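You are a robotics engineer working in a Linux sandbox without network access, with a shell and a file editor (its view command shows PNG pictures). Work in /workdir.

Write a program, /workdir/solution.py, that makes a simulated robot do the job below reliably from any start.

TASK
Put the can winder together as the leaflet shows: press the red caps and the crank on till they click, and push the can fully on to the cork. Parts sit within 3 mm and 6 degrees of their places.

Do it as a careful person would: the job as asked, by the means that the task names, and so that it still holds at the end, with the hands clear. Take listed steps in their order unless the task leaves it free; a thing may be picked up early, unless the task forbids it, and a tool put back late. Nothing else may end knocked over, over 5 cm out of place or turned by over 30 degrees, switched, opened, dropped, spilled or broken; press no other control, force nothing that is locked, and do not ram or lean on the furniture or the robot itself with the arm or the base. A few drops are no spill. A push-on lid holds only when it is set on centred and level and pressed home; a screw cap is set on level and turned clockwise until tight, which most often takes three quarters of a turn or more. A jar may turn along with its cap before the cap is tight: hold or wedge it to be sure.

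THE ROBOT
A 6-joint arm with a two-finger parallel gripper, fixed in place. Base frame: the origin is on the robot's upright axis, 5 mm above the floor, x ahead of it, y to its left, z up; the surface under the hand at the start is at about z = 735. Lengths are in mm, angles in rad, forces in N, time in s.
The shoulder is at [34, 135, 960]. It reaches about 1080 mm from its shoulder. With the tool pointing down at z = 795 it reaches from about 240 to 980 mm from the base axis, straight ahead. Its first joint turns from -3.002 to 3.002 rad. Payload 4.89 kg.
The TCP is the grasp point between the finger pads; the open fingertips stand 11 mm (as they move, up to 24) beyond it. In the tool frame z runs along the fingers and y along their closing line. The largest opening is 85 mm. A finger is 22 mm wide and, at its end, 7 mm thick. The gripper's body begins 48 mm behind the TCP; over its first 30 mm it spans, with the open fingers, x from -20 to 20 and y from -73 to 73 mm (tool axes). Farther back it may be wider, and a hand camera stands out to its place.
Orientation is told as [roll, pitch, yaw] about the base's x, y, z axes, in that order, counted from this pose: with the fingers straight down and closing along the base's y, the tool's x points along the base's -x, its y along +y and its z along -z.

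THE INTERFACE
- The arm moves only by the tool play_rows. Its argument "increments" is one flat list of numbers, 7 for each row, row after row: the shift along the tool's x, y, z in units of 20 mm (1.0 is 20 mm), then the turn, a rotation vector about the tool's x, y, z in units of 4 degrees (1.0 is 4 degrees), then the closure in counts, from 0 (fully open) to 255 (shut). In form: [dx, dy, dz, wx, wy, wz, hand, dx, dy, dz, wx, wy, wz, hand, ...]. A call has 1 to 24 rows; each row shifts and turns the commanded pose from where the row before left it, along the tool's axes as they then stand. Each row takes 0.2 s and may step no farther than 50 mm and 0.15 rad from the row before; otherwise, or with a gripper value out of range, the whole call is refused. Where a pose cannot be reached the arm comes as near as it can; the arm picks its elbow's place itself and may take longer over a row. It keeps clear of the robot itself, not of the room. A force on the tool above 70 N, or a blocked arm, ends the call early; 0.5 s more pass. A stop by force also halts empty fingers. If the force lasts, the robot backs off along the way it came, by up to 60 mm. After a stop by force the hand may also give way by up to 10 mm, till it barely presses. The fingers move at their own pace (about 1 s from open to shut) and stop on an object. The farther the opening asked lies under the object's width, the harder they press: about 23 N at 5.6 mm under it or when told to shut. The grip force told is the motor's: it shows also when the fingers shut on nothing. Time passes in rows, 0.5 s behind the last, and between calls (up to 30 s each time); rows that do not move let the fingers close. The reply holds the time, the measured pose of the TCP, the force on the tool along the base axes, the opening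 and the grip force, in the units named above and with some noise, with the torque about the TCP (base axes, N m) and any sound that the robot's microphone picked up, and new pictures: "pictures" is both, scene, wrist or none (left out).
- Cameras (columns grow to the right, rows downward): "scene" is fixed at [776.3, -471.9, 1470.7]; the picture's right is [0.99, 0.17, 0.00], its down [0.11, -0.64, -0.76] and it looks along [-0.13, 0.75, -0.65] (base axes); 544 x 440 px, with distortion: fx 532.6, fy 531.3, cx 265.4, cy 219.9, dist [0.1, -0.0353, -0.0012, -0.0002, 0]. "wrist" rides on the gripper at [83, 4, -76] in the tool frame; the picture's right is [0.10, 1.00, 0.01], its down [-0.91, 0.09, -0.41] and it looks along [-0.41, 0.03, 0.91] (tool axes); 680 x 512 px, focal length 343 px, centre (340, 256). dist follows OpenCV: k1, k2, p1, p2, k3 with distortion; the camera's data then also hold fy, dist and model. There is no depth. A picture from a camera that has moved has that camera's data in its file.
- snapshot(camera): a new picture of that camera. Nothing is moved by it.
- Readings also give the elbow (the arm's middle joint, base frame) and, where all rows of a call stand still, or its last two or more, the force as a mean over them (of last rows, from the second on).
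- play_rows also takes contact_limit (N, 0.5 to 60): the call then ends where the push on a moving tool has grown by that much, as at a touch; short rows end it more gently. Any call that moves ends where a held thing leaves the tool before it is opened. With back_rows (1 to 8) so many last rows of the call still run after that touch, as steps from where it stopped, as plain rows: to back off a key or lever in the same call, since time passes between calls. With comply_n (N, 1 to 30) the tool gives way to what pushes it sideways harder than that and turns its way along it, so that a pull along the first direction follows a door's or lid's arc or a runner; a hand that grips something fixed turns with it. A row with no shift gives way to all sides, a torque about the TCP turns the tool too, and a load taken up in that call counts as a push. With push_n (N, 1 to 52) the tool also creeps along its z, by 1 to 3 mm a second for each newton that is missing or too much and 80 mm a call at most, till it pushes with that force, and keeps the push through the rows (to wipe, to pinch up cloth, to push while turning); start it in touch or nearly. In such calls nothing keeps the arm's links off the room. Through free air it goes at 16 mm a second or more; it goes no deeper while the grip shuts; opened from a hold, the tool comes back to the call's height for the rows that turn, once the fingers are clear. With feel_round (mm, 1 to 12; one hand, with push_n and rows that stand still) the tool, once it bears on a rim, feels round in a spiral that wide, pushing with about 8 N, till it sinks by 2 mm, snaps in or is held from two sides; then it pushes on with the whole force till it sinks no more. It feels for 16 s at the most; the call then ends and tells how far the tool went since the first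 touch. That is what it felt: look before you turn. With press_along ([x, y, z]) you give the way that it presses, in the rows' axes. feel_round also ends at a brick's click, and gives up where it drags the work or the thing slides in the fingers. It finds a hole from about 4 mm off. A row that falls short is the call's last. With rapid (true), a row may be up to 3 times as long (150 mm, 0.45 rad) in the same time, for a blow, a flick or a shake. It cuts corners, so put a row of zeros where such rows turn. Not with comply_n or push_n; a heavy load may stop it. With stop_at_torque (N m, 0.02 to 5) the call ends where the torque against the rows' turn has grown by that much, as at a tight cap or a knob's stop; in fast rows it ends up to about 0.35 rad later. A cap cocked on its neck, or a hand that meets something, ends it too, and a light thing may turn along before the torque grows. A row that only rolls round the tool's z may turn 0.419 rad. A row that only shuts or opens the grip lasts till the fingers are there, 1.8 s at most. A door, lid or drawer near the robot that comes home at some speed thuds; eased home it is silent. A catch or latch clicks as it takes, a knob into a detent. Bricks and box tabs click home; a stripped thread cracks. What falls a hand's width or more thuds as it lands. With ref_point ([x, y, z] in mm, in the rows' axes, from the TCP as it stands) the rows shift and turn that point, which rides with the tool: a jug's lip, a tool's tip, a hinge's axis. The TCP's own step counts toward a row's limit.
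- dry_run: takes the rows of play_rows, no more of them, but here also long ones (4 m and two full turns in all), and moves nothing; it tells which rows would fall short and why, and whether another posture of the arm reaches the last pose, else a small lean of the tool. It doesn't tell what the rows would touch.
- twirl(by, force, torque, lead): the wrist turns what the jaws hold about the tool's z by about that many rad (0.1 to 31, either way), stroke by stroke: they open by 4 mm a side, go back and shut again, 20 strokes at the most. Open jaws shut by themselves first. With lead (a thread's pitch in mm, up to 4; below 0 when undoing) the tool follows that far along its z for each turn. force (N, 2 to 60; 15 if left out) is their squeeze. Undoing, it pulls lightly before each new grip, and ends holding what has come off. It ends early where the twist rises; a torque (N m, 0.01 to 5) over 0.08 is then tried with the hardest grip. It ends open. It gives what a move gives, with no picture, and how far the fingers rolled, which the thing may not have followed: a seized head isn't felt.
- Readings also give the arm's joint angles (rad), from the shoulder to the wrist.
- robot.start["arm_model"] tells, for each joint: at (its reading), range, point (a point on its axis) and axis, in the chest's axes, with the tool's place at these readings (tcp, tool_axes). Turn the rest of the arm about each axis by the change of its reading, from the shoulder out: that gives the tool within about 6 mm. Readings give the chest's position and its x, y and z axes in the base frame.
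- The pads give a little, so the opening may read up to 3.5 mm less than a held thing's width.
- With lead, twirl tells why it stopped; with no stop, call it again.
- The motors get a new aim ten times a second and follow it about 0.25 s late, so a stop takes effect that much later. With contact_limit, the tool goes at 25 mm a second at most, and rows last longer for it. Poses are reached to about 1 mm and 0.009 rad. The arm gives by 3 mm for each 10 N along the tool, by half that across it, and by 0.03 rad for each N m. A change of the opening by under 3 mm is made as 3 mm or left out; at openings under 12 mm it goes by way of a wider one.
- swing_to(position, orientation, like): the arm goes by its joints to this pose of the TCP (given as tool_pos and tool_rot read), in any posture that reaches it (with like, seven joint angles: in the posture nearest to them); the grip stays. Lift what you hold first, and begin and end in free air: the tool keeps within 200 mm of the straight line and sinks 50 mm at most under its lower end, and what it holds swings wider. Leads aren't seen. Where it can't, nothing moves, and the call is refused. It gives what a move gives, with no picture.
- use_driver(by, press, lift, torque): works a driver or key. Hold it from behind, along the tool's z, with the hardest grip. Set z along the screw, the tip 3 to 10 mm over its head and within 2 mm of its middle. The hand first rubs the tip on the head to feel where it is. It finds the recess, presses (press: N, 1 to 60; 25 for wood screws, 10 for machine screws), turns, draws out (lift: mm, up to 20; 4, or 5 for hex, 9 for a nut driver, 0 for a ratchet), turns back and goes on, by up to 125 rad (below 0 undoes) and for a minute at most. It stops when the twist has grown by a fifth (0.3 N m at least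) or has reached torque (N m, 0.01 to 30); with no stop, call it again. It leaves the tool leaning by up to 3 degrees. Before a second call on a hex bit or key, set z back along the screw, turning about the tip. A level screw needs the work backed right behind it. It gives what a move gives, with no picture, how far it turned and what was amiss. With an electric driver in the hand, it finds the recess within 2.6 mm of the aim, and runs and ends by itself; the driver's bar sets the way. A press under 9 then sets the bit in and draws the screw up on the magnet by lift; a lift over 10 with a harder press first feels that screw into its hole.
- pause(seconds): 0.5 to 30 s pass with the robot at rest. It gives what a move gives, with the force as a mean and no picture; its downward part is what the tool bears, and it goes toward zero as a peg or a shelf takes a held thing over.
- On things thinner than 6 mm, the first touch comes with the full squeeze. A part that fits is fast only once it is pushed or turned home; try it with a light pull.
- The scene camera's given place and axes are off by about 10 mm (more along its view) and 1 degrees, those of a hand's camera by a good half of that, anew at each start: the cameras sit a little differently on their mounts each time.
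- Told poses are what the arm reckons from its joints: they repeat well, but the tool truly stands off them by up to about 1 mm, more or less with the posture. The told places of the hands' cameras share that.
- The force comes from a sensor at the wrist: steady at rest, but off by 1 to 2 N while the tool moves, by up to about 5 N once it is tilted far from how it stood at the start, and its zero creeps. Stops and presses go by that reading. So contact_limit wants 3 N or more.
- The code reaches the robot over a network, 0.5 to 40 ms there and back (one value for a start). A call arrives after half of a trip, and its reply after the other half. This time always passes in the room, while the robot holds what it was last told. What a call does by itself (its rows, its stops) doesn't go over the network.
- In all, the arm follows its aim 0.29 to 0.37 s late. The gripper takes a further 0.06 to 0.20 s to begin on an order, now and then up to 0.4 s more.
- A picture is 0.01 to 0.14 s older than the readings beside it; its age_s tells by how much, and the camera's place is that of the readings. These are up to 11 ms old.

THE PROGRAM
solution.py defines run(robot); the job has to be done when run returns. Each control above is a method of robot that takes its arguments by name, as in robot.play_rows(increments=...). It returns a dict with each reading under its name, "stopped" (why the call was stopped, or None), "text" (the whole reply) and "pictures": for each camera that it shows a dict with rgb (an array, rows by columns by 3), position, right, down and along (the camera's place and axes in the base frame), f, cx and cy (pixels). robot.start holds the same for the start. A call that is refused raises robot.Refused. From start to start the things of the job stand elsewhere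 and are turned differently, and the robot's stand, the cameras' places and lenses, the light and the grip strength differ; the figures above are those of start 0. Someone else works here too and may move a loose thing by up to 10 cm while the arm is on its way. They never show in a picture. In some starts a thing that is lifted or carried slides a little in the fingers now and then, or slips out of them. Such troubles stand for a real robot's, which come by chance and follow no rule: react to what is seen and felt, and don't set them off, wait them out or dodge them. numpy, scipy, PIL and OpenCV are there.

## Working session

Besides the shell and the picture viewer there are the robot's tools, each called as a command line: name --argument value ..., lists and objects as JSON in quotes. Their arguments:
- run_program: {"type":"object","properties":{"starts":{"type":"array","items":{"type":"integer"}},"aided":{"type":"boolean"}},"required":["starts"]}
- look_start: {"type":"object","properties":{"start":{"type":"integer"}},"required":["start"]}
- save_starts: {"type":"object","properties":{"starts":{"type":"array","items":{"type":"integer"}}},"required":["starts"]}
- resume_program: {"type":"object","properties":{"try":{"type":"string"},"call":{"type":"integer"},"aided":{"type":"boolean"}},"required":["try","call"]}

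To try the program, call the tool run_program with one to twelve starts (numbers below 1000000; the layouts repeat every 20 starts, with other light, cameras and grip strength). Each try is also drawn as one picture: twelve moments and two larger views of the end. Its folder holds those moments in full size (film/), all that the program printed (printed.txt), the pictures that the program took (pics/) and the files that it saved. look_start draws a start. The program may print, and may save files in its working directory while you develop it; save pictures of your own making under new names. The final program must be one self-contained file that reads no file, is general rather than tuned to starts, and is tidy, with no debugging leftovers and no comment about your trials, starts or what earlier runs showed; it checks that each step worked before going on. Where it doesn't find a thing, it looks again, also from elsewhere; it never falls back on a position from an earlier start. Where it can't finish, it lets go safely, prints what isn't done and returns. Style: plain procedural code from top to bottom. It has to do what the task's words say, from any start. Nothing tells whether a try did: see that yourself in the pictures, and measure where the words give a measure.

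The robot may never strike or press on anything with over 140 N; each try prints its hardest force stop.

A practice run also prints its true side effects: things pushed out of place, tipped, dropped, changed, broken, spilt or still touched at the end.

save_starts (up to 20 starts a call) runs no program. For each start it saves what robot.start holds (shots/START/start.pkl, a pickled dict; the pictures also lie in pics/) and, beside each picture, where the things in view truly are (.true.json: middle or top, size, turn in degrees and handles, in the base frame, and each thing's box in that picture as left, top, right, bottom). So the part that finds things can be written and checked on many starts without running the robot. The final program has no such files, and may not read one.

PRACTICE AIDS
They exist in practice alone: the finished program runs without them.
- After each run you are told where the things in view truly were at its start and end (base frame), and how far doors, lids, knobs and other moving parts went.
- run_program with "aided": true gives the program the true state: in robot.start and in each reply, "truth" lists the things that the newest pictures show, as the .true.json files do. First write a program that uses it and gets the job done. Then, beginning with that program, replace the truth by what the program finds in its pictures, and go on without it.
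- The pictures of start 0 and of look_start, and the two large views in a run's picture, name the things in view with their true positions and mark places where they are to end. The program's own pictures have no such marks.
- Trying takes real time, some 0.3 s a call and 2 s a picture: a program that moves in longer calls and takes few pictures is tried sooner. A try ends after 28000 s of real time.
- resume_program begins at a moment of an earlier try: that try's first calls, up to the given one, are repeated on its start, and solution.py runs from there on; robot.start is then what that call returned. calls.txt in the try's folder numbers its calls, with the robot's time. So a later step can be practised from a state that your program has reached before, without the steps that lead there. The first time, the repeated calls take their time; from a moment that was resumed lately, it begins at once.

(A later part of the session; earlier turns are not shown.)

```bash
cd /workdir && cat src/75_track.py src/90_run.py; ls runs/031_start2015/pics | tr '\n' ' '; ls runs/031_start2015/*.jpg runs/031_start2015/*.png | xargs -n1 basename | tr '\n' ' '; cat dev/pics.py
```

```text
# ---------------------------------------------------------------- keeping track of things


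def middle_of(thing):
    return apply(thing.pose, thing.shape["middle"])


def offset(part, A, B):
    """How far apart two poses of a part are, in mm and in degrees, allowing for its symmetry."""
    kind, change = KINDS[part.kind], inverse(A) @ B
    distance = norm(apply(change, part.shape["middle"]) - part.shape["middle"])
    if kind["order"] > 2:
        return distance, angle_between(change[:3, :3] @ kind["axis"], kind["axis"]) / DEG
    return distance, min(norm(rotvec_of(T)) for T in equals(part, change)) / DEG


def look_around(job, target, distance, bearings=(50, 130), dip=55, **limits):
    now = heading((inverse(job.board) @ job.tool)[:3, 0] * -1) / DEG
    bearings = bearings if abs(bearings[0] - now) < abs(bearings[-1] - now) else bearings[::-1]
    return [view for bearing in bearings for view in look_at(job, target, distance, bearing, dip, **limits)]


def follow_loose(job, views, but):
    """Notes the new place of any other loose part that has been moved."""
    for part in job.things:
        if part.kind in KINDS and part is not but and part.step is None and part.pose is not None:
            if len(showing(views, middle_of(part))) > 1 and fit_loose(job, part, part.pose, views)[0] < PLAUSIBLE:
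                quality, T = search(job, part, views, middle_of(part), 150, depth=2)[0]
                DEBUG('follow', part.kind, quality, T is not None and np.round(offset(part, T, part.pose), 1))
                part.pose = T if quality > SURE else part.pose


def close_look(job, part, T):
    """Looks from close up for a part that is thought to be at the pose T. Tells whether it was found."""
    last = part.pose
    for bearings in ((50, 130), (20, 90, 160), (0, 70, 110, 180)):
        part.pose = T
        views = look_around(job, middle_of(part), 200, bearings, subject=part, lowest=60)
        quality, T = search(job, part, views, middle_of(part), 150)[0]
        DEBUG('locate', part.kind, len(views), quality, T is not None and np.round(offset(part, T, part.pose), 1))
        SHOW(job, views, part, T)
        if quality < PLAUSIBLE:
            break
        moved, turned = offset(part, T, part.pose)
        confirmed = len(bearings) > 3 and quality > 0.52 and moved < 2 and turned < 4
        if confirmed or (quality > SURE and moved < 30):
            part.pose = T
            follow_loose(job, views, but=part)
            return True
    part.pose = last
    return False


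def locate(job, part, astray):
    """Finds a loose part from close up; where it isn't, or has gone astray, looks farther and farther afield."""
    aim_fingers(job, FULL_OPENING)
    if part.pose is not None and not astray and close_look(job, part, part.pose):
        return True
    last = middle_of(job.base if part.pose is None else part)
    for stations in (None, SURVEY, OUTSKIRTS + SURVEY):
        DEBUG('WIDE' if stations else 'around')
        views = survey_views(job, stations) if stations else look_around(job, last, 340, (20, 90, 160), 65, lowest=135)
        finds, visited = [], []
        for trials, enough in ((resting_trials, 0.56), (leaning_trials, 0.5), (combing_trials, 0.38)):
            finds += search(job, part, views, last, np.inf if stations else 300, depth=8, trials=trials)
            finds.sort(key=lambda find: -find[0])
            stations or SHOW(job, views, part, finds[0][1] if finds[0][1] is not None else job.base.pose)  # DEBUG
            for quality, T in finds[:6]:
                if quality > enough and all(offset(part, T, other)[0] > 30 for other in visited):
                    visited.append(T)
                    if close_look(job, part, T):
                        return True
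    return False


def give_up_find(job, part):
    """Counts what was taken for the part as a mere obstacle, so that the part is sought elsewhere."""
    make_thing(job, part.kind, part.pose).kind = "obstacle"
    part.pose = None


def move_base(job, T):
    """Enters a new pose for the base and all that is mounted on it."""
    change = T @ inverse(job.base.pose)
    for thing in job.things:
        if thing.step or thing is job.base:
            thing.pose = change @ thing.pose


def track_base(job, views):
    """Refits the base, which slides if it is pushed hard. Tells whether it was found."""
    shape, spread, reaches = job.base.shape, (3, 3, 0.5, 1e-4, 1e-4, 0.02), (10, 6, 4, 2.5, 2)
    others = bodies(job, but=[job.base, job.work_board]) + ([(job.held.shape, job.tool @ job.hold)] if job.held else [])
    fits = [fit_pose(shape, job.base.pose, views, spread, reaches, others)]
    if fits[0][1] < 0.75 and views:
        turned = [job.base.pose @ turn(Z * angle * DEG) for angle in range(-30, 31, 2)]
        fits += [fit_pose(shape, T, views, spread, reaches, others)
                 for T in best_placings(shape, turned, 110, views, others, keep=4)]
    T, quality = max(fits, key=lambda fit: fit[1])
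    DEBUG('base', quality, len(fits), (inverse(job.base.pose) @ T)[:3, 3], rotvec_of(inverse(job.base.pose) @ T)[2] / DEG)
    if quality > SURE:
        move_base(job, T)
    return quality > SURE


def halved(view):
    tones, frame = cv2.pyrDown(view["tones"]), view["frame"][::2, ::2]
    return dict(camera=view["camera"], f=view["f"] / 2, centre=view["centre"] / 2, clear=frame, tones=tones)


def fit_hold(job, views):
    """The held part's pose in the hand and how well it fits. The part may have slid down or swung between the pads.

    Only edges that lie on the same pixels in all the views count, as those of the background move. The part's
    size is left a little free, because rounded edges make it look smaller."""
    part, tool, opening = job.held, views[-1]["tool"], views[-1]["opening"]
    view = dict(halved(views[-1]), layers=[halved(view) for view in views])
    fingers = [(make_shape(list(box_corners(hand_boxes(opening + 2)[:8])), spacing=50), tool)]
    to_camera, pads, middle = inverse(view["camera"]) @ tool, Z * (fingertip(opening) - 10), part.shape["middle"]
    downs = unit(np.array([job.down_at_grip, -tool[2, :3]]) * [1, 0, 1])
    down = unit(downs.sum(0))
    directions = np.array([down, np.cross(Y, down), Y])
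    spread = (2, 0.4 + 1.5 * angle_between(*downs), 0.5, 0.01, 0.025, 0.01, 0.02)

    def slid(hold, x):
        return nudged(hold, np.r_[x[:3] @ directions, x[3:6]], pads)

    def fit_from(slide, swing):
        hold = slid(job.hold, np.array([slide, 0, 0, 0, swing * DEG, 0]))
        x, quality = refine(part.shape, [view],
                            lambda x, _: to_camera @ slid(hold, x) @ pose(-x[6] * middle) @ scaling(1 + x[6]),
                            spread, (5, 3, 2), fingers)
        return quality - np.sqrt(offset(part, hold, job.hold)) @ (0.012, 0.028), quality, slid(hold, x)

    fits = []
    for slides, swings in (((0, -3, 3, 6, 9, 12), range(-12, 13, 4)), (range(-12, 45, 4), range(-44, 45, 4))):
        if not fits or max(fit[1] for fit in fits) < 0.68:
            fits += [fit_from(slide, swing) for slide in slides for swing in swings]
    _, quality, hold = max(fits, key=lambda fit: fit[0])
    DEBUG('hold', fits[0][1], quality, apply(hold, middle) - apply(job.hold, middle), rotvec_of(hold @ inverse(job.hold)) / DEG)
    SHOW(job, [dict(views[-1], clear=views[-1]['frame'])], job.held, tool @ hold, views)
    return hold, quality


# ---------------------------------------------------------------- the job


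def find_work_place(job):
    """Finds the board, the base and the loose parts. Tells whether the base was found."""
    start = hand_view(job)
    job.mount = inverse(job.tool) @ start["camera"]
    scene, views = make_view(job.robot.start["pictures"]["scene"]), [start]
    for _ in range(3):
        job.board = rough_board(job, [scene] + [correct_view(job, view, 10) for view in views])
        job.things = []
        for x in (-90, 90):
            make_thing(job, "leaflet", job.board @ pose((x, 120, -BOARD_THICKNESS)))
        views = [correct_view(job, view, 8) for view in survey_views(job, SURVEY)]
        base = calibrate(job, views)
        if base is not None:
            views = [correct_view(job, view) for view in views]
            map_fixtures(job, base, views)
            for kind in ("spindle", "can", "guide", "cap", "cap", "crank", "spool", "post", "post"):
                part = make_thing(job, kind)
                quality, T = search(job, part, views, base[:3, 3])[0]
                part.pose = T if quality > PLAUSIBLE else None
            return True
    return False


def assemble(job):
    """Takes the steps in order; one that fails, or whose part has come off again, is taken anew."""
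    failures = 0
    for _ in range(2 * len(STEPS)):
        step = next((step for step in STEPS if all(part.step is not step for part in job.things)), None)
        DEBUG('=====', step and step.name)
        if step is None or failures == 2:
            return
        failures += not mount(job, step)
        mend(job)


def withdraw(job):
    """Leaves the hand empty, open and well above the work."""
    if holding(job):
        set_down(job)
    aim_fingers(job, FULL_OPENING)
    move(job, drawn_in(job, shifted(job.aim, Z * max(0, job.board[2, 3] + 280 - job.aim[2, 3]))), rest=3)


def report(job):
    undone = [step.name for step in STEPS if not any(part.step is step and part.home for part in job.things)]
    if undone:
        print("Not done:", "; ".join(undone))
    elif is_askew(job, leeway=2):
        print("All parts are on, but the spindle and its posts could not be set straight.")
    else:
        print("The can winder is assembled.")


def run(robot):
    robot = Counted(robot)  # DEBUG
    job = SimpleNamespace(robot=robot, arm=arm_sizes(robot.start), scale=0.965, shapes=kit_shapes(0.965),
                          camera_error=np.eye(4), closure=0, things=[], held=None, clicked=False)
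    read(job, robot.start)
    job.aim = job.tool
    if find_work_place(job):
        assemble(job)
    else:
        print("The winder's base was not found.")
    withdraw(job)
    report(job)
000_scene.json 000_scene.png 000_wrist.json 000_wrist.png 001_wrist.json 001_wrist.png 002_wrist.json 002_wrist.png 004_wrist.json 004_wrist.png 005_wrist.json 005_wrist.png 007_wrist.json 007_wrist.png 008_wrist.json 008_wrist.png 010_wrist.json 010_wrist.png 011_wrist.json 011_wrist.png 013_wrist.json 013_wrist.png 014_wrist.json 014_wrist.png 016_wrist.json 016_wrist.png 018_wrist.json 018_wrist.png 019_wrist.json 019_wrist.png 032_wrist.json 032_wrist.png 034_wrist.json 034_wrist.png 035_wrist.json 035_wrist.png 037_wrist.json 037_wrist.png 039_wrist.json 039_wrist.png 040_wrist.json 040_wrist.png 051_wrist.json 051_wrist.png 053_wrist.json 053_wrist.png 065_wrist.json 065_wrist.png 066_wrist.json 066_wrist.png 067_wrist.json 067_wrist.png 069_wrist.json 069_wrist.png 070_wrist.json 070_wrist.png 071_wrist.json 071_wrist.png 088_wrist.json 088_wrist.png 089_wrist.json 089_wrist.png 090_wrist.json 090_wrist.png 092_wrist.json 092_wrist.png 094_wrist.json 094_wrist.png 095_wrist.json 095_wrist.png 097_wrist.json 097_wrist.png 098_wrist.json 098_wrist.png 099_wrist.json 099_wrist.png 101_wrist.json 101_wrist.png 102_wrist.json 102_wrist.png 103_wrist.json 103_wrist.png 104_wrist.json 104_wrist.png 106_wrist.json 106_wrist.png 107_wrist.json 107_wrist.png 109_wrist.json 109_wrist.png 110_wrist.json 110_wrist.png 111_wrist.json 111_wrist.png 113_wrist.json 113_wrist.png 114_wrist.json 114_wrist.png 115_wrist.json 115_wrist.png 116_wrist.json 116_wrist.png 117_wrist.json 117_wrist.png 119_wrist.json 119_wrist.png 120_wrist.json 120_wrist.png 121_wrist.json 121_wrist.png 123_wrist.json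 123_wrist.png 124_wrist.json 124_wrist.png 125_wrist.json 125_wrist.png 126_wrist.json 126_wrist.png 129_wrist.json 129_wrist.png 136_wrist.json 136_wrist.png 137_wrist.json 137_wrist.png 143_wrist.json 143_wrist.png 144_wrist.json 144_wrist.png 145_wrist.json 145_wrist.png 146_wrist.json 146_wrist.png 147_wrist.json 147_wrist.png 148_wrist.json 148_wrist.png 156_wrist.json 156_wrist.png 157_wrist.json 157_wrist.png 169_wrist.json 169_wrist.png 170_wrist.json 170_wrist.png 171_wrist.json 171_wrist.png 172_wrist.json 172_wrist.png 173_wrist.json 173_wrist.png 174_wrist.json 174_wrist.png 186_wrist.json 186_wrist.png 187_wrist.json 187_wrist.png 188_wrist.json 188_wrist.png 189_wrist.json 189_wrist.png 191_wrist.json 191_wrist.png 192_wrist.json 192_wrist.png 194_wrist.json 194_wrist.png 195_wrist.json 195_wrist.png 196_wrist.json 196_wrist.png 197_wrist.json 197_wrist.png 198_wrist.json 198_wrist.png 199_wrist.json 199_wrist.png 200_wrist.json 200_wrist.png 201_wrist.json 201_wrist.png 202_wrist.json 202_wrist.png 203_wrist.json 203_wrist.png 205_wrist.json 205_wrist.png 206_wrist.json 206_wrist.png 208_wrist.json 208_wrist.png 209_wrist.json 209_wrist.png 210_wrist.json 210_wrist.png 211_wrist.json 211_wrist.png 212_wrist.json 212_wrist.png 213_wrist.json 213_wrist.png 214_wrist.json 214_wrist.png 215_wrist.json 215_wrist.png 216_wrist.json 216_wrist.png 217_wrist.json 217_wrist.png 218_wrist.json 218_wrist.png 219_wrist.json 219_wrist.png 220_wrist.json 220_wrist.png 221_wrist.json 221_wrist.png 223_wrist.json 223_wrist.png 224_wrist.json 224_wrist.png 226_wrist.json 226_wrist.png 227_wrist.json 227_wrist.png 228_wrist.json 228_wrist.png 230_wrist.json 230_wrist.png 231_wrist.json 231_wrist.png 232_wrist.json 232_wrist.png 233_wrist.json 233_wrist.png 234_wrist.json 234_wrist.png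 236_wrist.json 236_wrist.png 237_wrist.json 237_wrist.png 238_wrist.json 238_wrist.png 239_wrist.json 239_wrist.png 240_wrist.json 240_wrist.png 241_wrist.json 241_wrist.png 242_wrist.json 242_wrist.png 244_wrist.json 244_wrist.png 245_wrist.json 245_wrist.png 246_wrist.json 246_wrist.png 247_wrist.json 247_wrist.png 248_wrist.json 248_wrist.png 249_wrist.json 249_wrist.png 251_wrist.json 251_wrist.png 252_wrist.json 252_wrist.png 253_wrist.json 253_wrist.png 254_wrist.json 254_wrist.png 255_wrist.json 255_wrist.png 256_wrist.json 256_wrist.png 257_wrist.json 257_wrist.png 258_wrist.json 258_wrist.png 259_wrist.json 259_wrist.png 261_wrist.json 261_wrist.png 262_wrist.json 262_wrist.png 263_wrist.json 263_wrist.png 264_wrist.json 264_wrist.png 265_wrist.json 265_wrist.png 266_wrist.json 266_wrist.png 267_wrist.json 267_wrist.png 268_wrist.json 268_wrist.png 270_wrist.json 270_wrist.png 271_wrist.json 271_wrist.png 272_wrist.json 272_wrist.png 273_wrist.json 273_wrist.png 274_wrist.json 274_wrist.png 275_wrist.json 275_wrist.png 276_wrist.json 276_wrist.png 277_wrist.json 277_wrist.png 278_wrist.json 278_wrist.png 279_wrist.json 279_wrist.png 280_wrist.json 280_wrist.png 281_wrist.json 281_wrist.png 283_wrist.json 283_wrist.png 284_wrist.json 284_wrist.png 285_wrist.json 285_wrist.png 286_wrist.json 286_wrist.png 287_wrist.json 287_wrist.png 288_wrist.json 288_wrist.png 289_wrist.json 289_wrist.png 290_wrist.json 290_wrist.png 291_wrist.json 291_wrist.png 292_wrist.json 292_wrist.png 293_wrist.json 293_wrist.png 294_wrist.json 294_wrist.png 296_wrist.json 296_wrist.png 297_wrist.json 297_wrist.png 298_wrist.json 298_wrist.png 299_wrist.json 299_wrist.png 300_wrist.json 300_wrist.png 302_wrist.json 302_wrist.png 303_wrist.json 303_wrist.png 304_wrist.json 304_wrist.png 305_wrist.json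 305_wrist.png 306_wrist.json 306_wrist.png 307_wrist.json 307_wrist.png 308_wrist.json 308_wrist.png 309_wrist.json 309_wrist.png 310_wrist.json 310_wrist.png 312_wrist.json 312_wrist.png 313_wrist.json 313_wrist.png film.png s000_post@12.jpg s001_post@12.jpg s002_post@13.jpg s003_post@25.jpg s004_post@25.jpg s005_post@25.jpg s006_post@27.jpg s007_post@27.jpg s008_post@28.jpg s009_post@38.jpg s010_post@50.jpg s011_post@50.jpg s012_post@50.jpg s013_post@52.jpg s014_post@52.jpg s015_post@53.jpg s016_post@69.jpg s017_post@69.jpg s018_post@69.jpg s019_post@69.jpg s020_post@69.jpg s021_post@69.jpg s022_post@71.jpg s023_post@71.jpg s024_post@74.jpg s025_post@74.jpg s026_post@74.jpg s027_post@78.jpg s028_post@78.jpg s029_post@78.jpg s030_post@78.jpg s031_post@80.jpg s032_post@80.jpg s033_post@83.jpg s034_post@83.jpg s035_post@83.jpg s036_post@87.jpg s037_post@87.jpg s038_post@87.jpg s039_post@87.jpg s040_post@89.jpg s041_post@89.jpg s042_post@92.jpg s043_post@92.jpg s044_post@92.jpg s045_post@96.jpg s046_post@96.jpg s047_post@96.jpg s048_post@96.jpg s049_post@98.jpg s050_post@106.jpg s051_post@113.jpg s052_post@113.jpg s053_post@113.jpg s054_post@115.jpg s055_post@115.jpg s056_post@116.jpg s057_post@124.jpg s058_post@137.jpg s059_post@137.jpg s060_post@137.jpg s061_spindle@139.jpg s062_spindle@139.jpg s063_spindle@140.jpg s064_spindle@153.jpg s065_spindle@153.jpg s066_spindle@153.jpg s067_spindle@155.jpg s068_spindle@155.jpg s069_spindle@155.jpg s070_spindle@155.jpg s071_spindle@155.jpg s072_spindle@155.jpg s073_spindle@169.jpg s074_spindle@169.jpg s075_spindle@189.jpg s076_spindle@189.jpg s077_spindle@192.jpg s078_spindle@192.jpg s079_spindle@192.jpg s080_spindle@196.jpg s081_spindle@196.jpg s082_spindle@196.jpg s083_spindle@196.jpg s084_spindle@198.jpg s085_spindle@198.jpg s086_spindle@201.jpg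 s087_spindle@201.jpg s088_spindle@201.jpg s089_spindle@205.jpg s090_spindle@205.jpg s091_spindle@205.jpg s092_spindle@205.jpg s093_spindle@207.jpg s094_spindle@207.jpg s095_spindle@209.jpg s096_spindle@209.jpg s097_post@212.jpg s098_post@212.jpg s099_post@212.jpg s100_spindle@214.jpg s101_spindle@214.jpg s102_spindle@217.jpg s103_spindle@217.jpg s104_spindle@217.jpg s105_spindle@220.jpg s106_spindle@220.jpg s107_spindle@220.jpg s108_spindle@222.jpg s109_spindle@222.jpg s110_spindle@222.jpg s111_spindle@222.jpg s112_spindle@222.jpg s113_spindle@222.jpg s114_spindle@254.jpg s115_spindle@254.jpg s116_spindle@256.jpg s117_spindle@256.jpg s118_spindle@258.jpg s119_spindle@258.jpg s120_spindle@261.jpg s121_spindle@261.jpg s122_spindle@261.jpg s123_post@264.jpg s124_post@264.jpg s125_post@264.jpg import sys,cv2
sys.path.insert(0,'/workdir/dev'); from mont import *
ims=[]
for n in sys.argv[4:]:
    im=cv2.resize(load(f'/workdir/runs/{sys.argv[1]}/pics/{int(n):03d}_wrist.png'),None,fx=float(sys.argv[3]),fy=float(sys.argv[3]),interpolation=cv2.INTER_AREA)
    cv2.putText(im,n,(3,14),0,0.5,(0,255,255),1); ims.append(im)
mont(ims,int(sys.argv[2]),'/workdir/view/a.png')
```

```bash
cd /workdir && python3 - <<'E'
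import cv2,numpy as np
r='runs/031_start2015/'
ims=[cv2.imread(r+n) for n in ['s064_spindle@153.jpg','s065_spindle@153.jpg','s066_spindle@153.jpg','s067_spindle@155.jpg','s073_spindle@169.jpg','s078_spindle@192.jpg']]
print([i.shape for i in ims])
ims=[cv2.resize(i,(520,392)) for i in ims]
cv2.imwrite('view/a.png',np.vstack([np.hstack(ims[:3]),np.hstack(ims[3:])]))
E
cat src/50_arm.py
```

```text
[(420, 420, 3), (420, 420, 3), (420, 420, 3), (420, 420, 3), (420, 420, 3), (420, 420, 3)]


# ---------------------------------------------------------------- the arm and what is in its way

TOOL_DOWN = pose(axes=np.diag([-1.0, 1.0, -1.0]))
FULL_OPENING = 85
SAG = 25  # room left under a carried part, in case it slides down between the pads


def arm_sizes(start):
    model = start["arm_model"]
    points, axes = np.array(model["point"]), np.array(model["axis"])
    across = axes[1]
    links = [norm(np.cross(points[b] - points[a], across)) for a, b in ((1, 3), (3, 4))]
    return SimpleNamespace(origin=points[0] + start["chest position"], length=sum(links),
                           offset=(points[5] - points[0]) @ across, wrist=abs((points[6] - points[5]) @ axes[5]),
                           tool=(np.array(model["tcp"]) - points[5]) @ axes[6], roll=model["range"][6][1])


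def arm_posture(job, position, pointing):
    """How far the arm is stretched for a tool that points this way, and the direction of its last link."""
    arm = job.arm
    wrist = position - arm.tool * pointing - arm.origin
    swing = heading(wrist) - np.arcsin(min(1, arm.offset / np.hypot(*wrist[:2])))
    across = np.array([-np.sin(swing), np.cos(swing), 0])
    link = unit(np.cross(pointing, across))
    return norm(wrist - arm.wrist * link - arm.offset * across), link


def wrist_roll(job, T):
    link = arm_posture(job, T[:3, 3], T[:3, 2])[1]
    return np.arctan2(T[:3, 1] @ link, -T[:3, 0] @ link)


def spare_reach(job, T):
    return job.arm.length - arm_posture(job, T[:3, 3], T[:3, 2])[0]


def reachable(job, T):
    return (12 < spare_reach(job, T) < 0.72 * job.arm.length and norm(T[:2, 3] - job.arm.origin[:2]) > 250
            and abs(wrist_roll(job, T)) < job.arm.roll - 0.15)


def drawn_in(job, T):
    """The pose, moved toward the robot if it is beyond reach."""
    inward = unit((job.arm.origin - T[:3, 3]) * [1, 1, 0])
    for _ in range(3):
        T = shifted(T, inward * max(0, 10 - spare_reach(job, T)))
    return T


def straight_path(job, start, end, step=45):
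    """Poses, one for each row, from start to end; the wrist turns the way that keeps it inside its range."""
    rolls = wrist_roll(job, start), wrist_roll(job, end)
    count = 1
    while True:
        path = [start]
        for t in np.arange(1, count) / count:
            between = start * (1 - t) + end * t
            position, pointing, roll = between[:3, 3], unit(between[:3, 2]), np.interp(t, (0, 1), rolls)
            link = arm_posture(job, position, pointing)[1]
            x = -np.cos(roll) * link - np.sin(roll) * np.cross(pointing, link)
            path.append(drawn_in(job, pose(position, np.c_[x, np.cross(pointing, x), pointing])))
        path.append(end)
        steps = [inverse(a) @ b for a, b in zip(path, path[1:])]
        excess = max(max(norm(s[:3, 3]) / step, norm(rotvec_of(s)) / 0.14) for s in steps)
        if excess <= 1 or count > 150:
            return path[1:]
        count = max(count + 1, int(count * excess))


def fingertip(opening):
    """How far the fingertips stand beyond the TCP; they swing forward as they close."""
    return min(24.5, np.sqrt(57.2 ** 2 - (opening / 2 - 5) ** 2) - 32.2)


def hand_boxes(opening):
    """The hand as boxes (lowest corner, highest corner) in the tool's frame, the fingers first."""
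    tip, gap = fingertip(opening), opening / 2
    boxes = []
    for half, inner, outer, back, front in ((11, gap, gap + 8, tip - 7, tip), (11, gap, gap + 15, tip - 38, tip - 7),
                                            (19, gap, gap + 23, tip - 50, tip - 38),
                                            (20, gap - 15, gap + 32, -80, min(tip - 50, -35))):
        boxes += [[(-half, inner, back), (half, outer, front)], [(-half, -outer, back), (half, -inner, front)]]
    boxes += [[(-20, -64, -105), (20, 64, -48)], [(-42, -42, -200), (42, 42, -76)],
              [(-66, -22, -120), (-30, 22, -55)], [(55, -27, -125), (116, 27, -62)],
              [(-65, -65, -310), (65, 65, -185)]]
    return np.array(boxes, float)


def box_corners(boxes):
    picks = np.array(list(itertools.product((0, 1), repeat=3)))
    return boxes[:, picks, np.arange(3)]


def bodies(job, but=()):
    """Shape and pose of all things whose place is known."""
    return [(thing.shape, thing.pose) for thing in job.things
            if thing.pose is not None and thing is not job.held and not any(thing is other for other in but)]


def obstacles(job, but=()):
    return np.vstack([np.zeros((0, 3))] + [apply(T, shape["skin"]) for shape, T in bodies(job, but)])


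def clearance(T, boxes, points, least=25):
    """Least distance, up to a given one, between the points and the boxes that ride with the pose T."""
    local = apply(inverse(T), points)
    local = local[((local > boxes[:, 0].min(0) - least) & (local < boxes[:, 1].max(0) + least)).all(1)]
    for low, high in boxes:
        beyond = np.maximum(low - local, local - high).clip(0)
        least = np.sqrt((beyond ** 2).sum(1).min(initial=least ** 2))
        if least == 0:
            break
    return least


def ground_height(job, points, rim=0):
    """Height of the work board or else of the table under the points."""
    local = apply(inverse(job.board), points)
    on_board = (abs(local[..., :2]) < job.shapes["board"]["high"][:2] + rim).all(-1)
    return job.board[2, 3] - np.where(on_board, 0, BOARD_THICKNESS * job.scale)


def ground_clearance(job, T, boxes):
    corners = apply(T, box_corners(boxes))
    return (corners[..., 2] - ground_height(job, corners, rim=3)).min()


def read(job, reply):
    """Takes in a reply. A pop means that a clip has come undone."""
    job.reply, heard = reply, str(reply.get("heard"))
    job.tool = pose(reply["tool_pos"], Rotation.from_euler("xyz", reply["tool_rot"]).as_matrix()) @ TOOL_DOWN
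    job.clicked |= "snap" in heard or "click" in heard
    for thing in job.things:
        if "pop" in heard and (thing.kind == "cap" or (thing.kind == "crank" and thing is job.held)):
            DEBUG('POP')
            thing.home = False


def play(job, path, rest=0, pictures=None, **options):
    """Runs the tool's commanded pose along a path and lets it rest for some rows. Tells whether it went all the way."""
    poses = [job.aim] + path + [(path or [job.aim])[-1]] * rest
    steps = [inverse(a) @ b for a, b in zip(poses, poses[1:])]
    rows = np.array([[*step[:3, 3] / 20, *rotvec_of(step) / (4 * DEG), job.closure] for step in steps])
    for first in range(0, len(rows), 24):
        if pictures and first + 24 >= len(rows):
            options["pictures"] = pictures
        try:
            read(job, job.robot.play_rows(increments=rows[first:first + 24].ravel().tolist(), **options))
        except job.robot.Refused:
            DEBUG('REFUSED')
            job.aim = poses[first]
            return False
        if job.reply["stopped"]:
            DEBUG('stopped', job.reply['stopped'][:60])
            job.aim = job.tool
            return False
    job.aim = poses[-1]
    return True


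def move(job, target, step=45, **options):
    return play(job, straight_path(job, job.aim, target, step), **options)


def trim_aim(job):
    """In free air the tool stands about where it is commanded; this keeps the reckoning of that pose true."""
    error = inverse(job.aim) @ job.tool
    distance, angle = norm(error[:3, 3]), norm(rotvec_of(error))
    share = 0.35 if distance < 1.5 and angle < 0.015 else 1
    job.aim = job.aim @ pose(share * error[:3, 3]) @ turn(share * rotvec_of(error))


def settle(job, target, point=(0, 0, 20)):
    """Moves to a nearby pose, until a point that rides with the tool is just where it should be.

    Tells whether the way was free; at a touch it goes back."""
    start = job.aim
    for _ in range(4):
        if norm(apply(job.tool, point) - apply(target, point)) < 0.5 and abs(job.tool - target)[:3, :3].max() < 0.01:
            break
        if not move(job, target, step=5, rest=1, contact_limit=6):
            move(job, start, step=10, rest=1)
            return False
        trim_aim(job)
    return True


def path_through(job, corners, step=45):
    legs = [(a, b) for a, b in zip(corners, corners[1:]) if not np.allclose(a, b, atol=1e-3)]
    return [T for a, b in legs for T in straight_path(job, a, b, step)]


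def part_boxes(part):
    return np.array([[solid.min(0), solid.max(0)] for solid in part.shape["solids"]])


def moving_boxes(job, opening, sags=(0, SAG)):
    """The hand and what it holds."""
    movers = [(np.eye(4), hand_boxes(opening))]
    if job.held is not None:
        movers += [(shifted(job.hold, job.down_at_grip * sag), part_boxes(job.held)) for sag in sags]
    return movers


def room_at(job, T, movers, points):
    """How much room the hand and its load have at the pose T."""
    return min(min(clearance(T @ place, boxes, points), ground_clearance(job, T @ place, boxes))
               for place, boxes in movers)


def intrusions(T, movers, points):
    """How deep each point near the hand and its load is inside a zone of 6 mm round them."""
    depths = []
    for place, boxes in movers:
        local = apply(inverse(T @ place), points)
        local = local[((local > boxes[:, 0].min(0) - 6) & (local < boxes[:, 1].max(0) + 6)).all(1), None]
        depths.append(np.minimum(local - boxes[:, 0], boxes[:, 1] - local).min(2).max(1) + 6)
    return np.concatenate(depths).clip(0)


def way_out(job, T, movers, points):
    """The pose beside T, or T itself, from which the hand and its load can rise without catching under anything.

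    Also tells whether that way is really clear."""
    def trial(shift, limit):
        aside = shifted(T, shift)
        shifts = [*np.linspace(0, shift, int(norm(shift) / 10) + 1), *(shift + np.outer(range(10, 220, 10), Z))]
        cost, deepest = 2 * norm(shift), []
        if shift.any() and not (reachable(job, aside) and inside_room(job, aside)):
            cost = np.inf
        for by in itertools.takewhile(lambda _: cost < limit, shifts):
            depths = intrusions(shifted(T, by), movers, points)
            cost += (depths ** 2).sum()
            deepest.append(depths.max(initial=0))
        return cost, aside, deepest

    best = trial(np.zeros(3), np.inf)
    for length, way in itertools.product((20, 45, 75, 110), circle(Z, 0, 1, sides=24)):
        best = min(best, trial(way * length, best[0]), key=lambda outcome: outcome[0])
    _, aside, deepest = best
    if norm(aside - T) or max(deepest) > max(6, deepest[0] + 1): DEBUG('WAYOUT', best[0], (aside - T)[:3, 3], deepest[0], max(deepest))  # DEBUG
    return aside, max(deepest) <= max(7, deepest[0] + 1)


def plan_route(job, start, end, opening):
    """The lowest route, up, across and down, that keeps clear of things, or else the one that keeps clearest."""
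    points, movers = obstacles(job), moving_boxes(job, opening)
    feet = [way_out(job, T, moving_boxes(job, opening, [0]), points)[0] for T in (start, end)]
    rooms = [room_at(job, T, movers, points) - 1 for T in feet]
    trials = []
    for height in max(start[2, 3], end[2, 3]) + np.arange(0, 260, 20):
        corners = [feet[0], *(drawn_in(job, shifted(T, Z * (height - T[2, 3]))) for T in feet), feet[1]]
        shortfall = 0
        for T in path_through(job, corners, step=20):
            wanted = min([22] + [least + 0.5 * norm((T - foot)[:2, 3]) + 50 * abs(T - foot)[:3, :3].max()
                                 for foot, least in zip(feet, rooms)])
            shortfall += (max(0, wanted - room_at(job, T, movers, points)) / max(wanted, 8)) ** 4
        trials.append((shortfall, height, corners))
        if shortfall == 0:
            break
    if min(trials)[0]: DEBUG('ROUTE shortfall', min(trials)[0], min(room_at(job, T, movers[:2], points) for T in path_through(job, min(trials)[2], 10)))  # DEBUG
    return path_through(job, [start, *min(trials)[2], end])


def travel(job, target, **options):
    opening = max(job.reply["grip_width"], FULL_OPENING * (1 - job.closure / 255))
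    arrived = play(job, plan_route(job, job.aim, target, opening), rest=1, **options)
    trim_aim(job)
    return arrived
```

View /workdir/view/a.png

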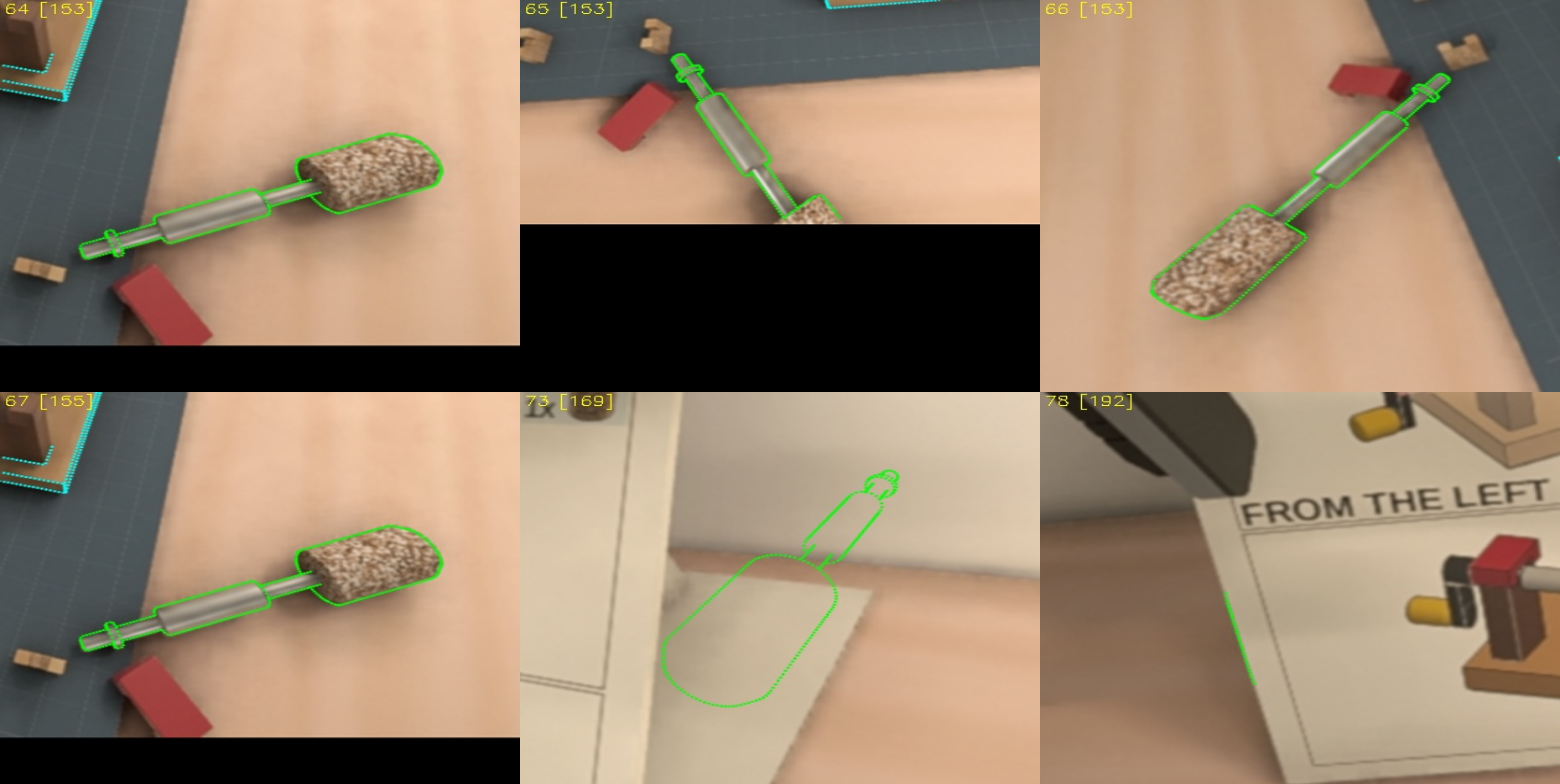

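```bash
cd /workdir; sed -n 150,160p runs/031_start2015/calls.txt | cut -c1-260; grep -n -A14 -E '^\[?15[3-6]\b' runs/031_start2015/replies.txt | cut -c1-330 | head -90; cat dev/x_debug.py
```

```text
150 500.4 s play_rows
151 502.3 s play_rows
152 505.2 s play_rows
153 508.1 s play_rows
154 513.0 s play_rows
155 513.9 s play_rows
156 544.8 s play_rows
157 545.7 s play_rows
158 548.6 s play_rows
159 552.0 s play_rows
160 555.5 s play_rows
153:[153] play_rows {'pictures': 'wrist'} 11 t: 508.1 | tool_pos: [210.1, 520.1, 1040.1] | tool_rot: [0.0, -0.173, 2.67] | force: [-0.5, -1.2, 0.1] | mean force: [-0.35, -1.15, -0.1] | moment: [0.17, -0.07, 0.0] | grip_width: 85.1 | finger_force: 0.0
154:[154] play_rows {'pictures': 'wrist'} 9 t: 513.0 | tool_pos: [118.2, 428.1, 1039.9] | tool_rot: [-0.019, -0.299, 2.271] | force: [-0.7, -0.6, -0.3] | moment: [0.1, -0.08, 0.0] | grip_width: 85.1 | finger_force: 0.1 | out of reach, approached as far as the arm can: row 4 (row 4: the arm would meet the robot's body; short by 4
155:[155] play_rows {'pictures': 'wrist'} 16 t: 513.9 | tool_pos: [117.6, 427.5, 1039.9] | tool_rot: [-0.018, -0.298, 2.255] | force: [-0.8, -0.8, -0.5] | moment: [0.15, -0.08, -0.01] | grip_width: 85.1 | finger_force: 0.1 | out of reach, approached as far as the arm can: row 1 (row 1: the arm would meet the robot's body; short 
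156:[156] play_rows {'pictures': 'wrist'} 9 t: 544.8 | tool_pos: [117.5, 427.5, 1040.0] | tool_rot: [-0.018, -0.298, 2.255] | force: [-0.5, -0.9, -0.6] | moment: [0.15, -0.04, -0.01] | grip_width: 85.1 | finger_force: 0.1 | out of reach, approached as far as the arm can: row 1 (row 1: the arm would meet the robot's body; short b
157-[157] play_rows {'pictures': 'wrist'} 6 t: 545.7 | tool_pos: [117.5, 427.5, 1040.0] | tool_rot: [-0.018, -0.298, 2.255] | force: [-0.7, -1.1, -0.6] | moment: [0.18, -0.06, -0.02] | grip_width: 85.1 | finger_force: 0.1 | out of reach, approached as far as the arm can: row 1 (row 1: the arm would meet the robot's body; short b
158-[158] play_rows {'pictures': 'wrist'} 11 t: 548.6 | tool_pos: [-30.9, 596.5, 1038.9] | tool_rot: [-0.005, 0.007, 1.277] | force: [1.0, -0.5, 0.1] | moment: [0.09, 0.14, 0.01] | grip_width: 85.1 | finger_force: 0.1
159-[159] play_rows {'pictures': 'wrist'} 13 t: 552.0 | tool_pos: [214.9, 575.6, 953.4] | tool_rot: [-0.002, -0.431, 0.058] | force: [0.8, 1.3, 0.3] | moment: [-0.13, 0.14, -0.08] | grip_width: 85.1 | finger_force: 0.1
160-[160] play_rows {'pictures': 'wrist'} 14 t: 555.5 | tool_pos: [280.7, 622.6, 906.6] | tool_rot: [0.003, 0.089, 1.447] | force: [1.3, -0.6, 0.6] | moment: [0.1, 0.18, 0.01] | grip_width: 85.1 | finger_force: 0.1
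161-[161] play_rows {'pictures': 'wrist'} 8 t: 557.9 | tool_pos: [266.4, 491.6, 940.4] | tool_rot: [0.0, -0.604, 1.445] | force: [-1.7, 0.5, -1.1] | moment: [0.07, -0.18, -0.13] | grip_width: 85.1 | finger_force: 0.2
162-[162] play_rows {'pictures': 'wrist'} 13 t: 561.2 | tool_pos: [333.1, 564.9, 953.3] | tool_rot: [-0.001, -0.429, 2.849] | force: [-0.7, -2.3, -0.4] | moment: [0.29, -0.07, -0.09] | grip_width: 85.1 | finger_force: 0.0
163-[163] play_rows {'pictures': 'wrist'} 15 t: 565.0 | tool_pos: [510.3, 471.4, 1075.3] | tool_rot: [0.003, -0.085, 1.449] | force: [0.1, -0.2, -0.1] | moment: [0.03, 0.04, 0.02] | grip_width: 85.1 | finger_force: 0.1
164-[164] play_rows {'pictures': 'wrist'} 11 t: 567.9 | tool_pos: [545.4, 514.1, 1075.3] | tool_rot: [0.002, -0.084, 0.223] | force: [0.4, -0.1, -0.1] | moment: [0.02, 0.06, 0.01] | grip_width: 85.1 | finger_force: 0.2
165-[165] play_rows {'pictures': 'wrist'} 7 t: 570.0 | tool_pos: [353.9, 399.2, 1077.5] | tool_rot: [0.002, 0.0, 0.058] | force: [0.9, -0.4, 0.2] | moment: [0.07, 0.14, 0.01] | grip_width: 85.1 | finger_force: 0.2
166-[166] play_rows {'pictures': 'wrist'} 14 t: 588.8 | tool_pos: [212.1, 399.6, 1077.9] | tool_rot: [0.071, -0.168, 0.34] | force: [0.5, 0.0, 0.2] | moment: [0.03, 0.09, 0.02] | grip_width: 85.1 | finger_force: 0.0 | out of reach, approached as far as the arm can: row 5 (row 5: the arm would meet the robot's body; short by 27.0
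167-[167] play_rows {'pictures': 'wrist'} 19 t: 589.7 | tool_pos: [211.5, 400.4, 1077.6] | tool_rot: [0.071, -0.166, 0.355] | force: [0.7, 0.1, 0.2] | moment: [0.01, 0.11, 0.03] | grip_width: 85.1 | finger_force: 0.0 | out of reach, approached as far as the arm can: row 1 (row 1: the arm would meet the robot's body; short by 9.0
168-[168] play_rows {'pictures': 'wrist'} 17 t: 623.8 | tool_pos: [552.9, 767.8, 933.5] | tool_rot: [0.002, -0.693, 1.796] | force: [-2.6, -0.9, -1.2] | moment: [0.22, -0.25, -0.21] | grip_width: 85.1 | finger_force: 0.0
169-[169] play_rows {'pictures': 'wrist'} 3 t: 625.1 | tool_pos: [563.6, 771.4, 933.7] | tool_rot: [0.003, -0.693, 1.878] | force: [-2.8, -1.1, -1.3] | moment: [0.25, -0.27, -0.24] | grip_width: 85.1 | finger_force: 0.1
170-[170] play_rows {'pictures': 'wrist'} 11 t: 631.6 | tool_pos: [638.3, 650.3, 1052.1] | tool_rot: [-0.005, -0.351, 1.099] | force: [-0.8, 0.3, 0.3] | moment: [-0.04, -0.07, -0.03] | grip_width: 85.1 | finger_force: 0.1


import pickle, time, os
np.set_printoptions(suppress=True,linewidth=200,precision=2)
_LOG=open('log.txt','w'); _N=[0]
def DEBUG(*a):
    print(f'[{_N[0]}]',*[round(float(x),2) if isinstance(x,(float,np.floating)) else x for x in a],file=_LOG,flush=True)
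class Counted:
    def __init__(s,r): s.r=r; s.start=r.start; s.Refused=r.Refused; s.log=open('replies.txt','w')
    def __getattr__(s,n):
        f=getattr(s.r,n)
        def g(**k):
            _N[0]+=1; assert _N[0]<900,'too long'; r=f(**k)
            print(f'[{_N[0]}]',n,{a:b for a,b in k.items() if a!='increments'},len(k.get('increments',()))//7,' | '.join(l for l in r['text'].split('\n') if not l.startswith(('joint','elbow','chest'))),file=s.log,flush=True)
            return r
        return g
def SAVE(job,name):
    import copy; d=copy.deepcopy({k:v for k,v in vars(job).items() if k not in('robot','reply','shapes')})
    for t in d['things']: t.shape=None; t.step=t.step and t.step.name
    pickle.dump((d,_N[0]),open(f'state_{_N[0]}_{name}.pkl','wb'))
def LOAD(robot,path):
    d,_N[0]=pickle.load(open(path,'rb')); job=SimpleNamespace(robot=robot,**d); job.clicked=False; read(job,robot.start); job.aim=d.get('aim',job.tool); job.shapes=kit_shapes(job.scale); [setattr(t,'shape',job.shapes[t.kind]) for t in job.things]; fix_steps(job); return job
_S=[0]
def SHOW(job,views,part,T,allv=None):
    for v in views:
        size=420; items=[(part.shape,T if T is not None else part.pose)]
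        box=pixels(v,apply(items[0][1],part.shape['corners'])); c=(box.min(0)+box.max(0))/2; r=min(340,np.ptp(box,axis=0).max()/2+45)
        if r==340: c=v['centre']
        k=size/2/r; A=np.array([[-k,0,size/2+k*c[0]],[0,-k,size/2+k*c[1]]])
        im=cv2.warpAffine((255*(v['tones'][...,::-1]/255)**0.8).astype(np.uint8),A,(size,size),flags=cv2.INTER_CUBIC)
        for (shape,P),col,oth in ((items[0],(0,255,0),bodies(job,but=[part,job.work_board])),((job.base.shape,job.base.pose),(255,255,0),items+bodies(job,but=[part,job.base,job.work_board]))):
            M=inverse(v['camera'])@P; ch,_=visible_edges(shape,M,v,oth)
            for p in project(v,apply(M,shape['points'][ch]))@A[:,:2].T+A[:,2]: cv2.circle(im,tuple((p*16).round().astype(int).tolist()),10,col,-1,cv2.LINE_AA,4)
        cv2.putText(im,f'{_S[0]} [{_N[0]}]',(3,14),0,0.5,(0,255,255),1)
        cv2.imwrite(f's{_S[0]:03d}_{part.kind}@{_N[0]}.jpg',im); _S[0]+=1
    pickle.dump(dict(views=[{k:(x.round().astype(np.uint8) if k=='tones' else x) for k,x in v.items() if isinstance(k,str)} for v in allv or views],T=T,part=job.things.index(part) if False else [t is part for t in job.things].index(True),
        things=[(t.kind,t.pose,t.step and t.step.name) for t in job.things],job={k:x for k,x in vars(job).items() if k in('scale','board','board_hues','table_hues','hold','tool','camera_error','mount','arm')},truth=job.reply.get('truth')),open(f'{"h" if allv else "d"}{_S[0]-1:03d}_{part.kind}@{_N[0]}.pkl','wb'))
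NAMES={'post':'slotted post','spindle':'winder spindle','can':'edged can','spool':'twine spool','guide':'green twine guide','cap':'red post cap','crank':'crank','base':'winder base'}
def TRUTH(job,kind):
    T=job.reply.get('truth') or []
    T=T['things'] if isinstance(T,dict) else T
    for t in T:
        if t['name']==NAMES[kind]: DEBUG('  truth',kind,apply(inverse(job.base.pose),t['centre'])/job.scale,t['yaw']-heading(job.base.pose[:3,0])/DEG,t['size'],(np.array(t['foot_top_z'])-job.base.pose[2,3])/job.scale,{k:v for k,v in t.items() if k not in('name','centre','yaw','size','foot_top_z','box')})
def FINAL(job):
    T=job.reply.get('truth') or []
    T=T['things'] if isinstance(T,dict) else T
    b=[t for t in T if t['name']=='winder base']
    if not b: return
    B=pose([*b[0]['centre'][:2],job.base.pose[2,3]],job.base.pose[:3,:3]); out=[]
    for st in STEPS:
        want=np.array(st.seat)*job.scale+job.shapes[st.kind]['middle']
        E=[apply(inverse(B),t['centre'])-want for t in T if t['name']==NAMES[st.kind]]
        out.append(f"{st.kind[:3]} "+(','.join(f'{x:.0f}' for x in min(E,key=np.linalg.norm)) if E else '?'))
    DEBUG('FINAL',' '.join(out).replace('-0','0'))
def fix_steps(job):
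    if hasattr(job,'done'):
        for t in job.things: t.step=None; t.home=False
        for st,t in zip(STEPS,job.done): t.step=st.name; t.home=True
        job.down_at_grip=Z
    for t in job.things: t.step=next((s for s in STEPS if s.name==t.step),None)
def AUTOLOAD(robot,pattern):
    import glob
    c=[f for f in glob.glob('/workdir/runs/'+pattern) if np.linalg.norm(pickle.load(open(f,'rb'))[0]['tool'][:3,3]-robot.start['tool_pos'])<0.8]
    DEBUG('load',sorted(c)[-1]); return LOAD(robot,sorted(c)[-1])
```

```bash
cd /workdir && grep -c "out of reach" runs/*/replies.txt | grep -v ':0' ; grep -h "out of reach" runs/*/replies.txt | sed -E 's/.*tool_pos: (\[[^]]*\]) \| tool_rot: (\[[^]]*\]).*out of reach, approached as far as the arm can: /\1 \2 /' | cut -c1-260 | tail -60; sed -n 154p runs/031_start2015/replies.txt
```

```text
runs/019_start2/replies.txt:6
runs/024_start158/replies.txt:1
runs/031_start2015/replies.txt:30
[281.1, 321.6, 1080.7] [0.056, -0.112, -0.185] row 11 (row 11: the arm would meet the robot's body; short by 35.0 mm and 0.052 rad)
[271.8, 325.9, 1043.8] [0.056, -0.112, -0.159] row 1 (row 1: the arm would meet the robot's body; short by 22.0 mm and 0.07 rad)
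[238.5, 290.1, 1087.3] [0.014, 0.071, -0.529] row 2 (row 2: the arm would meet the robot's body; short by 5.0 mm and 0.052 rad)
[238.6, 289.9, 1087.2] [0.014, 0.071, -0.531] row 1 (row 1: the arm would meet the robot's body; short by 28.0 mm and 0.14 rad)
[281.1, 321.9, 1080.7] [0.058, -0.115, -0.169] row 10 (row 10: the arm would meet the robot's body; short by 10.0 mm and 0.017 rad)
[281.2, 321.8, 1080.7] [0.059, -0.112, -0.171] row 1 (row 1: the arm would meet the robot's body; short by 29.0 mm and 0.105 rad)
[826.4, -412.3, 763.7] [-0.695, 0.002, 2.878] row 8 (row 8: joint 3 at its end (1 is at the shoulder); short by 5.0 mm and 0.0 rad)
[118.2, 428.1, 1039.9] [-0.019, -0.299, 2.271] row 4 (row 4: the arm would meet the robot's body; short by 42.0 mm and 0.14 rad)
[117.6, 427.5, 1039.9] [-0.018, -0.298, 2.255] row 1 (row 1: the arm would meet the robot's body; short by 4.0 mm and 0.122 rad)
[117.5, 427.5, 1040.0] [-0.018, -0.298, 2.255] row 1 (row 1: the arm would meet the robot's body; short by 34.0 mm and 0.0 rad)
[117.5, 427.5, 1040.0] [-0.018, -0.298, 2.255] row 1 (row 1: the arm would meet the robot's body; short by 11.0 mm and 0.0 rad)
[212.1, 399.6, 1077.9] [0.071, -0.168, 0.34] row 5 (row 5: the arm would meet the robot's body; short by 27.0 mm and 0.087 rad)
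[211.5, 400.4, 1077.6] [0.071, -0.166, 0.355] row 1 (row 1: the arm would meet the robot's body; short by 9.0 mm and 0.122 rad)
[233.1, 285.9, 1079.9] [-0.007, 0.093, -0.194] row 5 (row 5: the arm would meet the robot's body; short by 11.0 mm and 0.0 rad)
[233.8, 286.0, 1079.5] [-0.007, 0.094, -0.192] row 1 (row 1: the arm would meet the robot's body; short by 18.0 mm and 0.122 rad)
[233.8, 286.0, 1079.5] [-0.007, 0.094, -0.192] row 1 (row 1: the arm would meet the robot's body; short by 29.0 mm and 0.14 rad)
[233.5, 285.8, 1098.1] [-0.007, 0.094, -0.192] row 1 (row 1: the arm would meet the robot's body; short by 11.0 mm and 0.0 rad)
[233.5, 285.8, 1098.0] [-0.007, 0.094, -0.192] row 1 (row 1: the arm would meet the robot's body; short by 18.0 mm and 0.14 rad)
[233.5, 285.8, 1098.1] [-0.007, 0.094, -0.192] row 1 (row 1: the arm would meet the robot's body; short by 29.0 mm and 0.14 rad)
[233.5, 285.8, 1098.0] [-0.007, 0.094, -0.192] row 1 (row 1: the arm would meet the robot's body; short by 42.0 mm and 0.105 rad)
[233.5, 285.8, 1098.0] [-0.007, 0.094, -0.192] row 1 (row 1: the arm would meet the robot's body; short by 23.0 mm and 0.14 rad)
[233.5, 285.8, 1098.0] [-0.007, 0.094, -0.192] row 1 (row 1: the arm would meet the robot's body; short by 15.0 mm and 0.122 rad)
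[93.9, 428.2, 1040.2] [0.017, -0.306, 0.63] row 4 (row 4: the arm would meet the robot's body; short by 30.0 mm and 0.122 rad)
[93.0, 427.6, 1039.9] [0.011, -0.295, 0.67] row 1 (row 1: the arm would meet the robot's body; short by 2.0 mm and 0.087 rad)
[93.1, 428.0, 1043.0] [0.011, -0.295, 0.67] row 1 (row 1: the arm would meet the robot's body; short by 31.0 mm and 0.0 rad)
[93.2, 427.8, 1045.2] [0.011, -0.295, 0.67] row 1 (row 1: the arm would meet the robot's body; short by 6.0 mm and 0.0 rad)
[212.1, 400.2, 1078.4] [0.073, -0.166, 0.342] row 5 (row 5: the arm would meet the robot's body; short by 27.0 mm and 0.087 rad)
[212.3, 400.2, 1078.5] [0.073, -0.166, 0.351] row 1 (row 1: the arm would meet the robot's body; short by 9.0 mm and 0.122 rad)
[234.3, 286.9, 1078.1] [-0.009, 0.091, -0.192] row 6 (row 6: the arm would meet the robot's body; short by 12.0 mm and 0.0 rad)
[234.7, 286.9, 1078.1] [-0.009, 0.093, -0.192] row 1 (row 1: the arm would meet the robot's body; short by 18.0 mm and 0.122 rad)
[234.7, 286.9, 1078.1] [-0.009, 0.091, -0.192] row 1 (row 1: the arm would meet the robot's body; short by 29.0 mm and 0.14 rad)
[234.3, 288.2, 1108.6] [-0.004, 0.087, -0.181] row 2 (row 2: the arm would meet the robot's body; short by 16.0 mm and 0.122 rad)
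[234.4, 288.3, 1108.6] [-0.004, 0.087, -0.181] row 1 (row 1: the arm would meet the robot's body; short by 18.0 mm and 0.14 rad)
[234.4, 288.3, 1108.6] [-0.004, 0.087, -0.181] row 1 (row 1: the arm would meet the robot's body; short by 29.0 mm and 0.122 rad)
[234.4, 288.3, 1108.6] [-0.004, 0.087, -0.181] row 1 (row 1: the arm would meet the robot's body; short by 41.0 mm and 0.105 rad)
[234.4, 288.3, 1108.6] [-0.004, 0.087, -0.181] row 1 (row 1: the arm would meet the robot's body; short by 23.0 mm and 0.14 rad)
[234.4, 288.3, 1108.6] [-0.004, 0.087, -0.181] row 1 (row 1: the arm would meet the robot's body; short by 15.0 mm and 0.122 rad)
[154] play_rows {'pictures': 'wrist'} 9 t: 513.0 | tool_pos: [118.2, 428.1, 1039.9] | tool_rot: [-0.019, -0.299, 2.271] | force: [-0.7, -0.6, -0.3] | moment: [0.1, -0.08, 0.0] | grip_width: 85.1 | finger_force: 0.1 | out of reach, approached as far as the arm can: row 4 (row 4: the arm would meet the robot's body; short by 42.0 mm and 0.14 rad)
```

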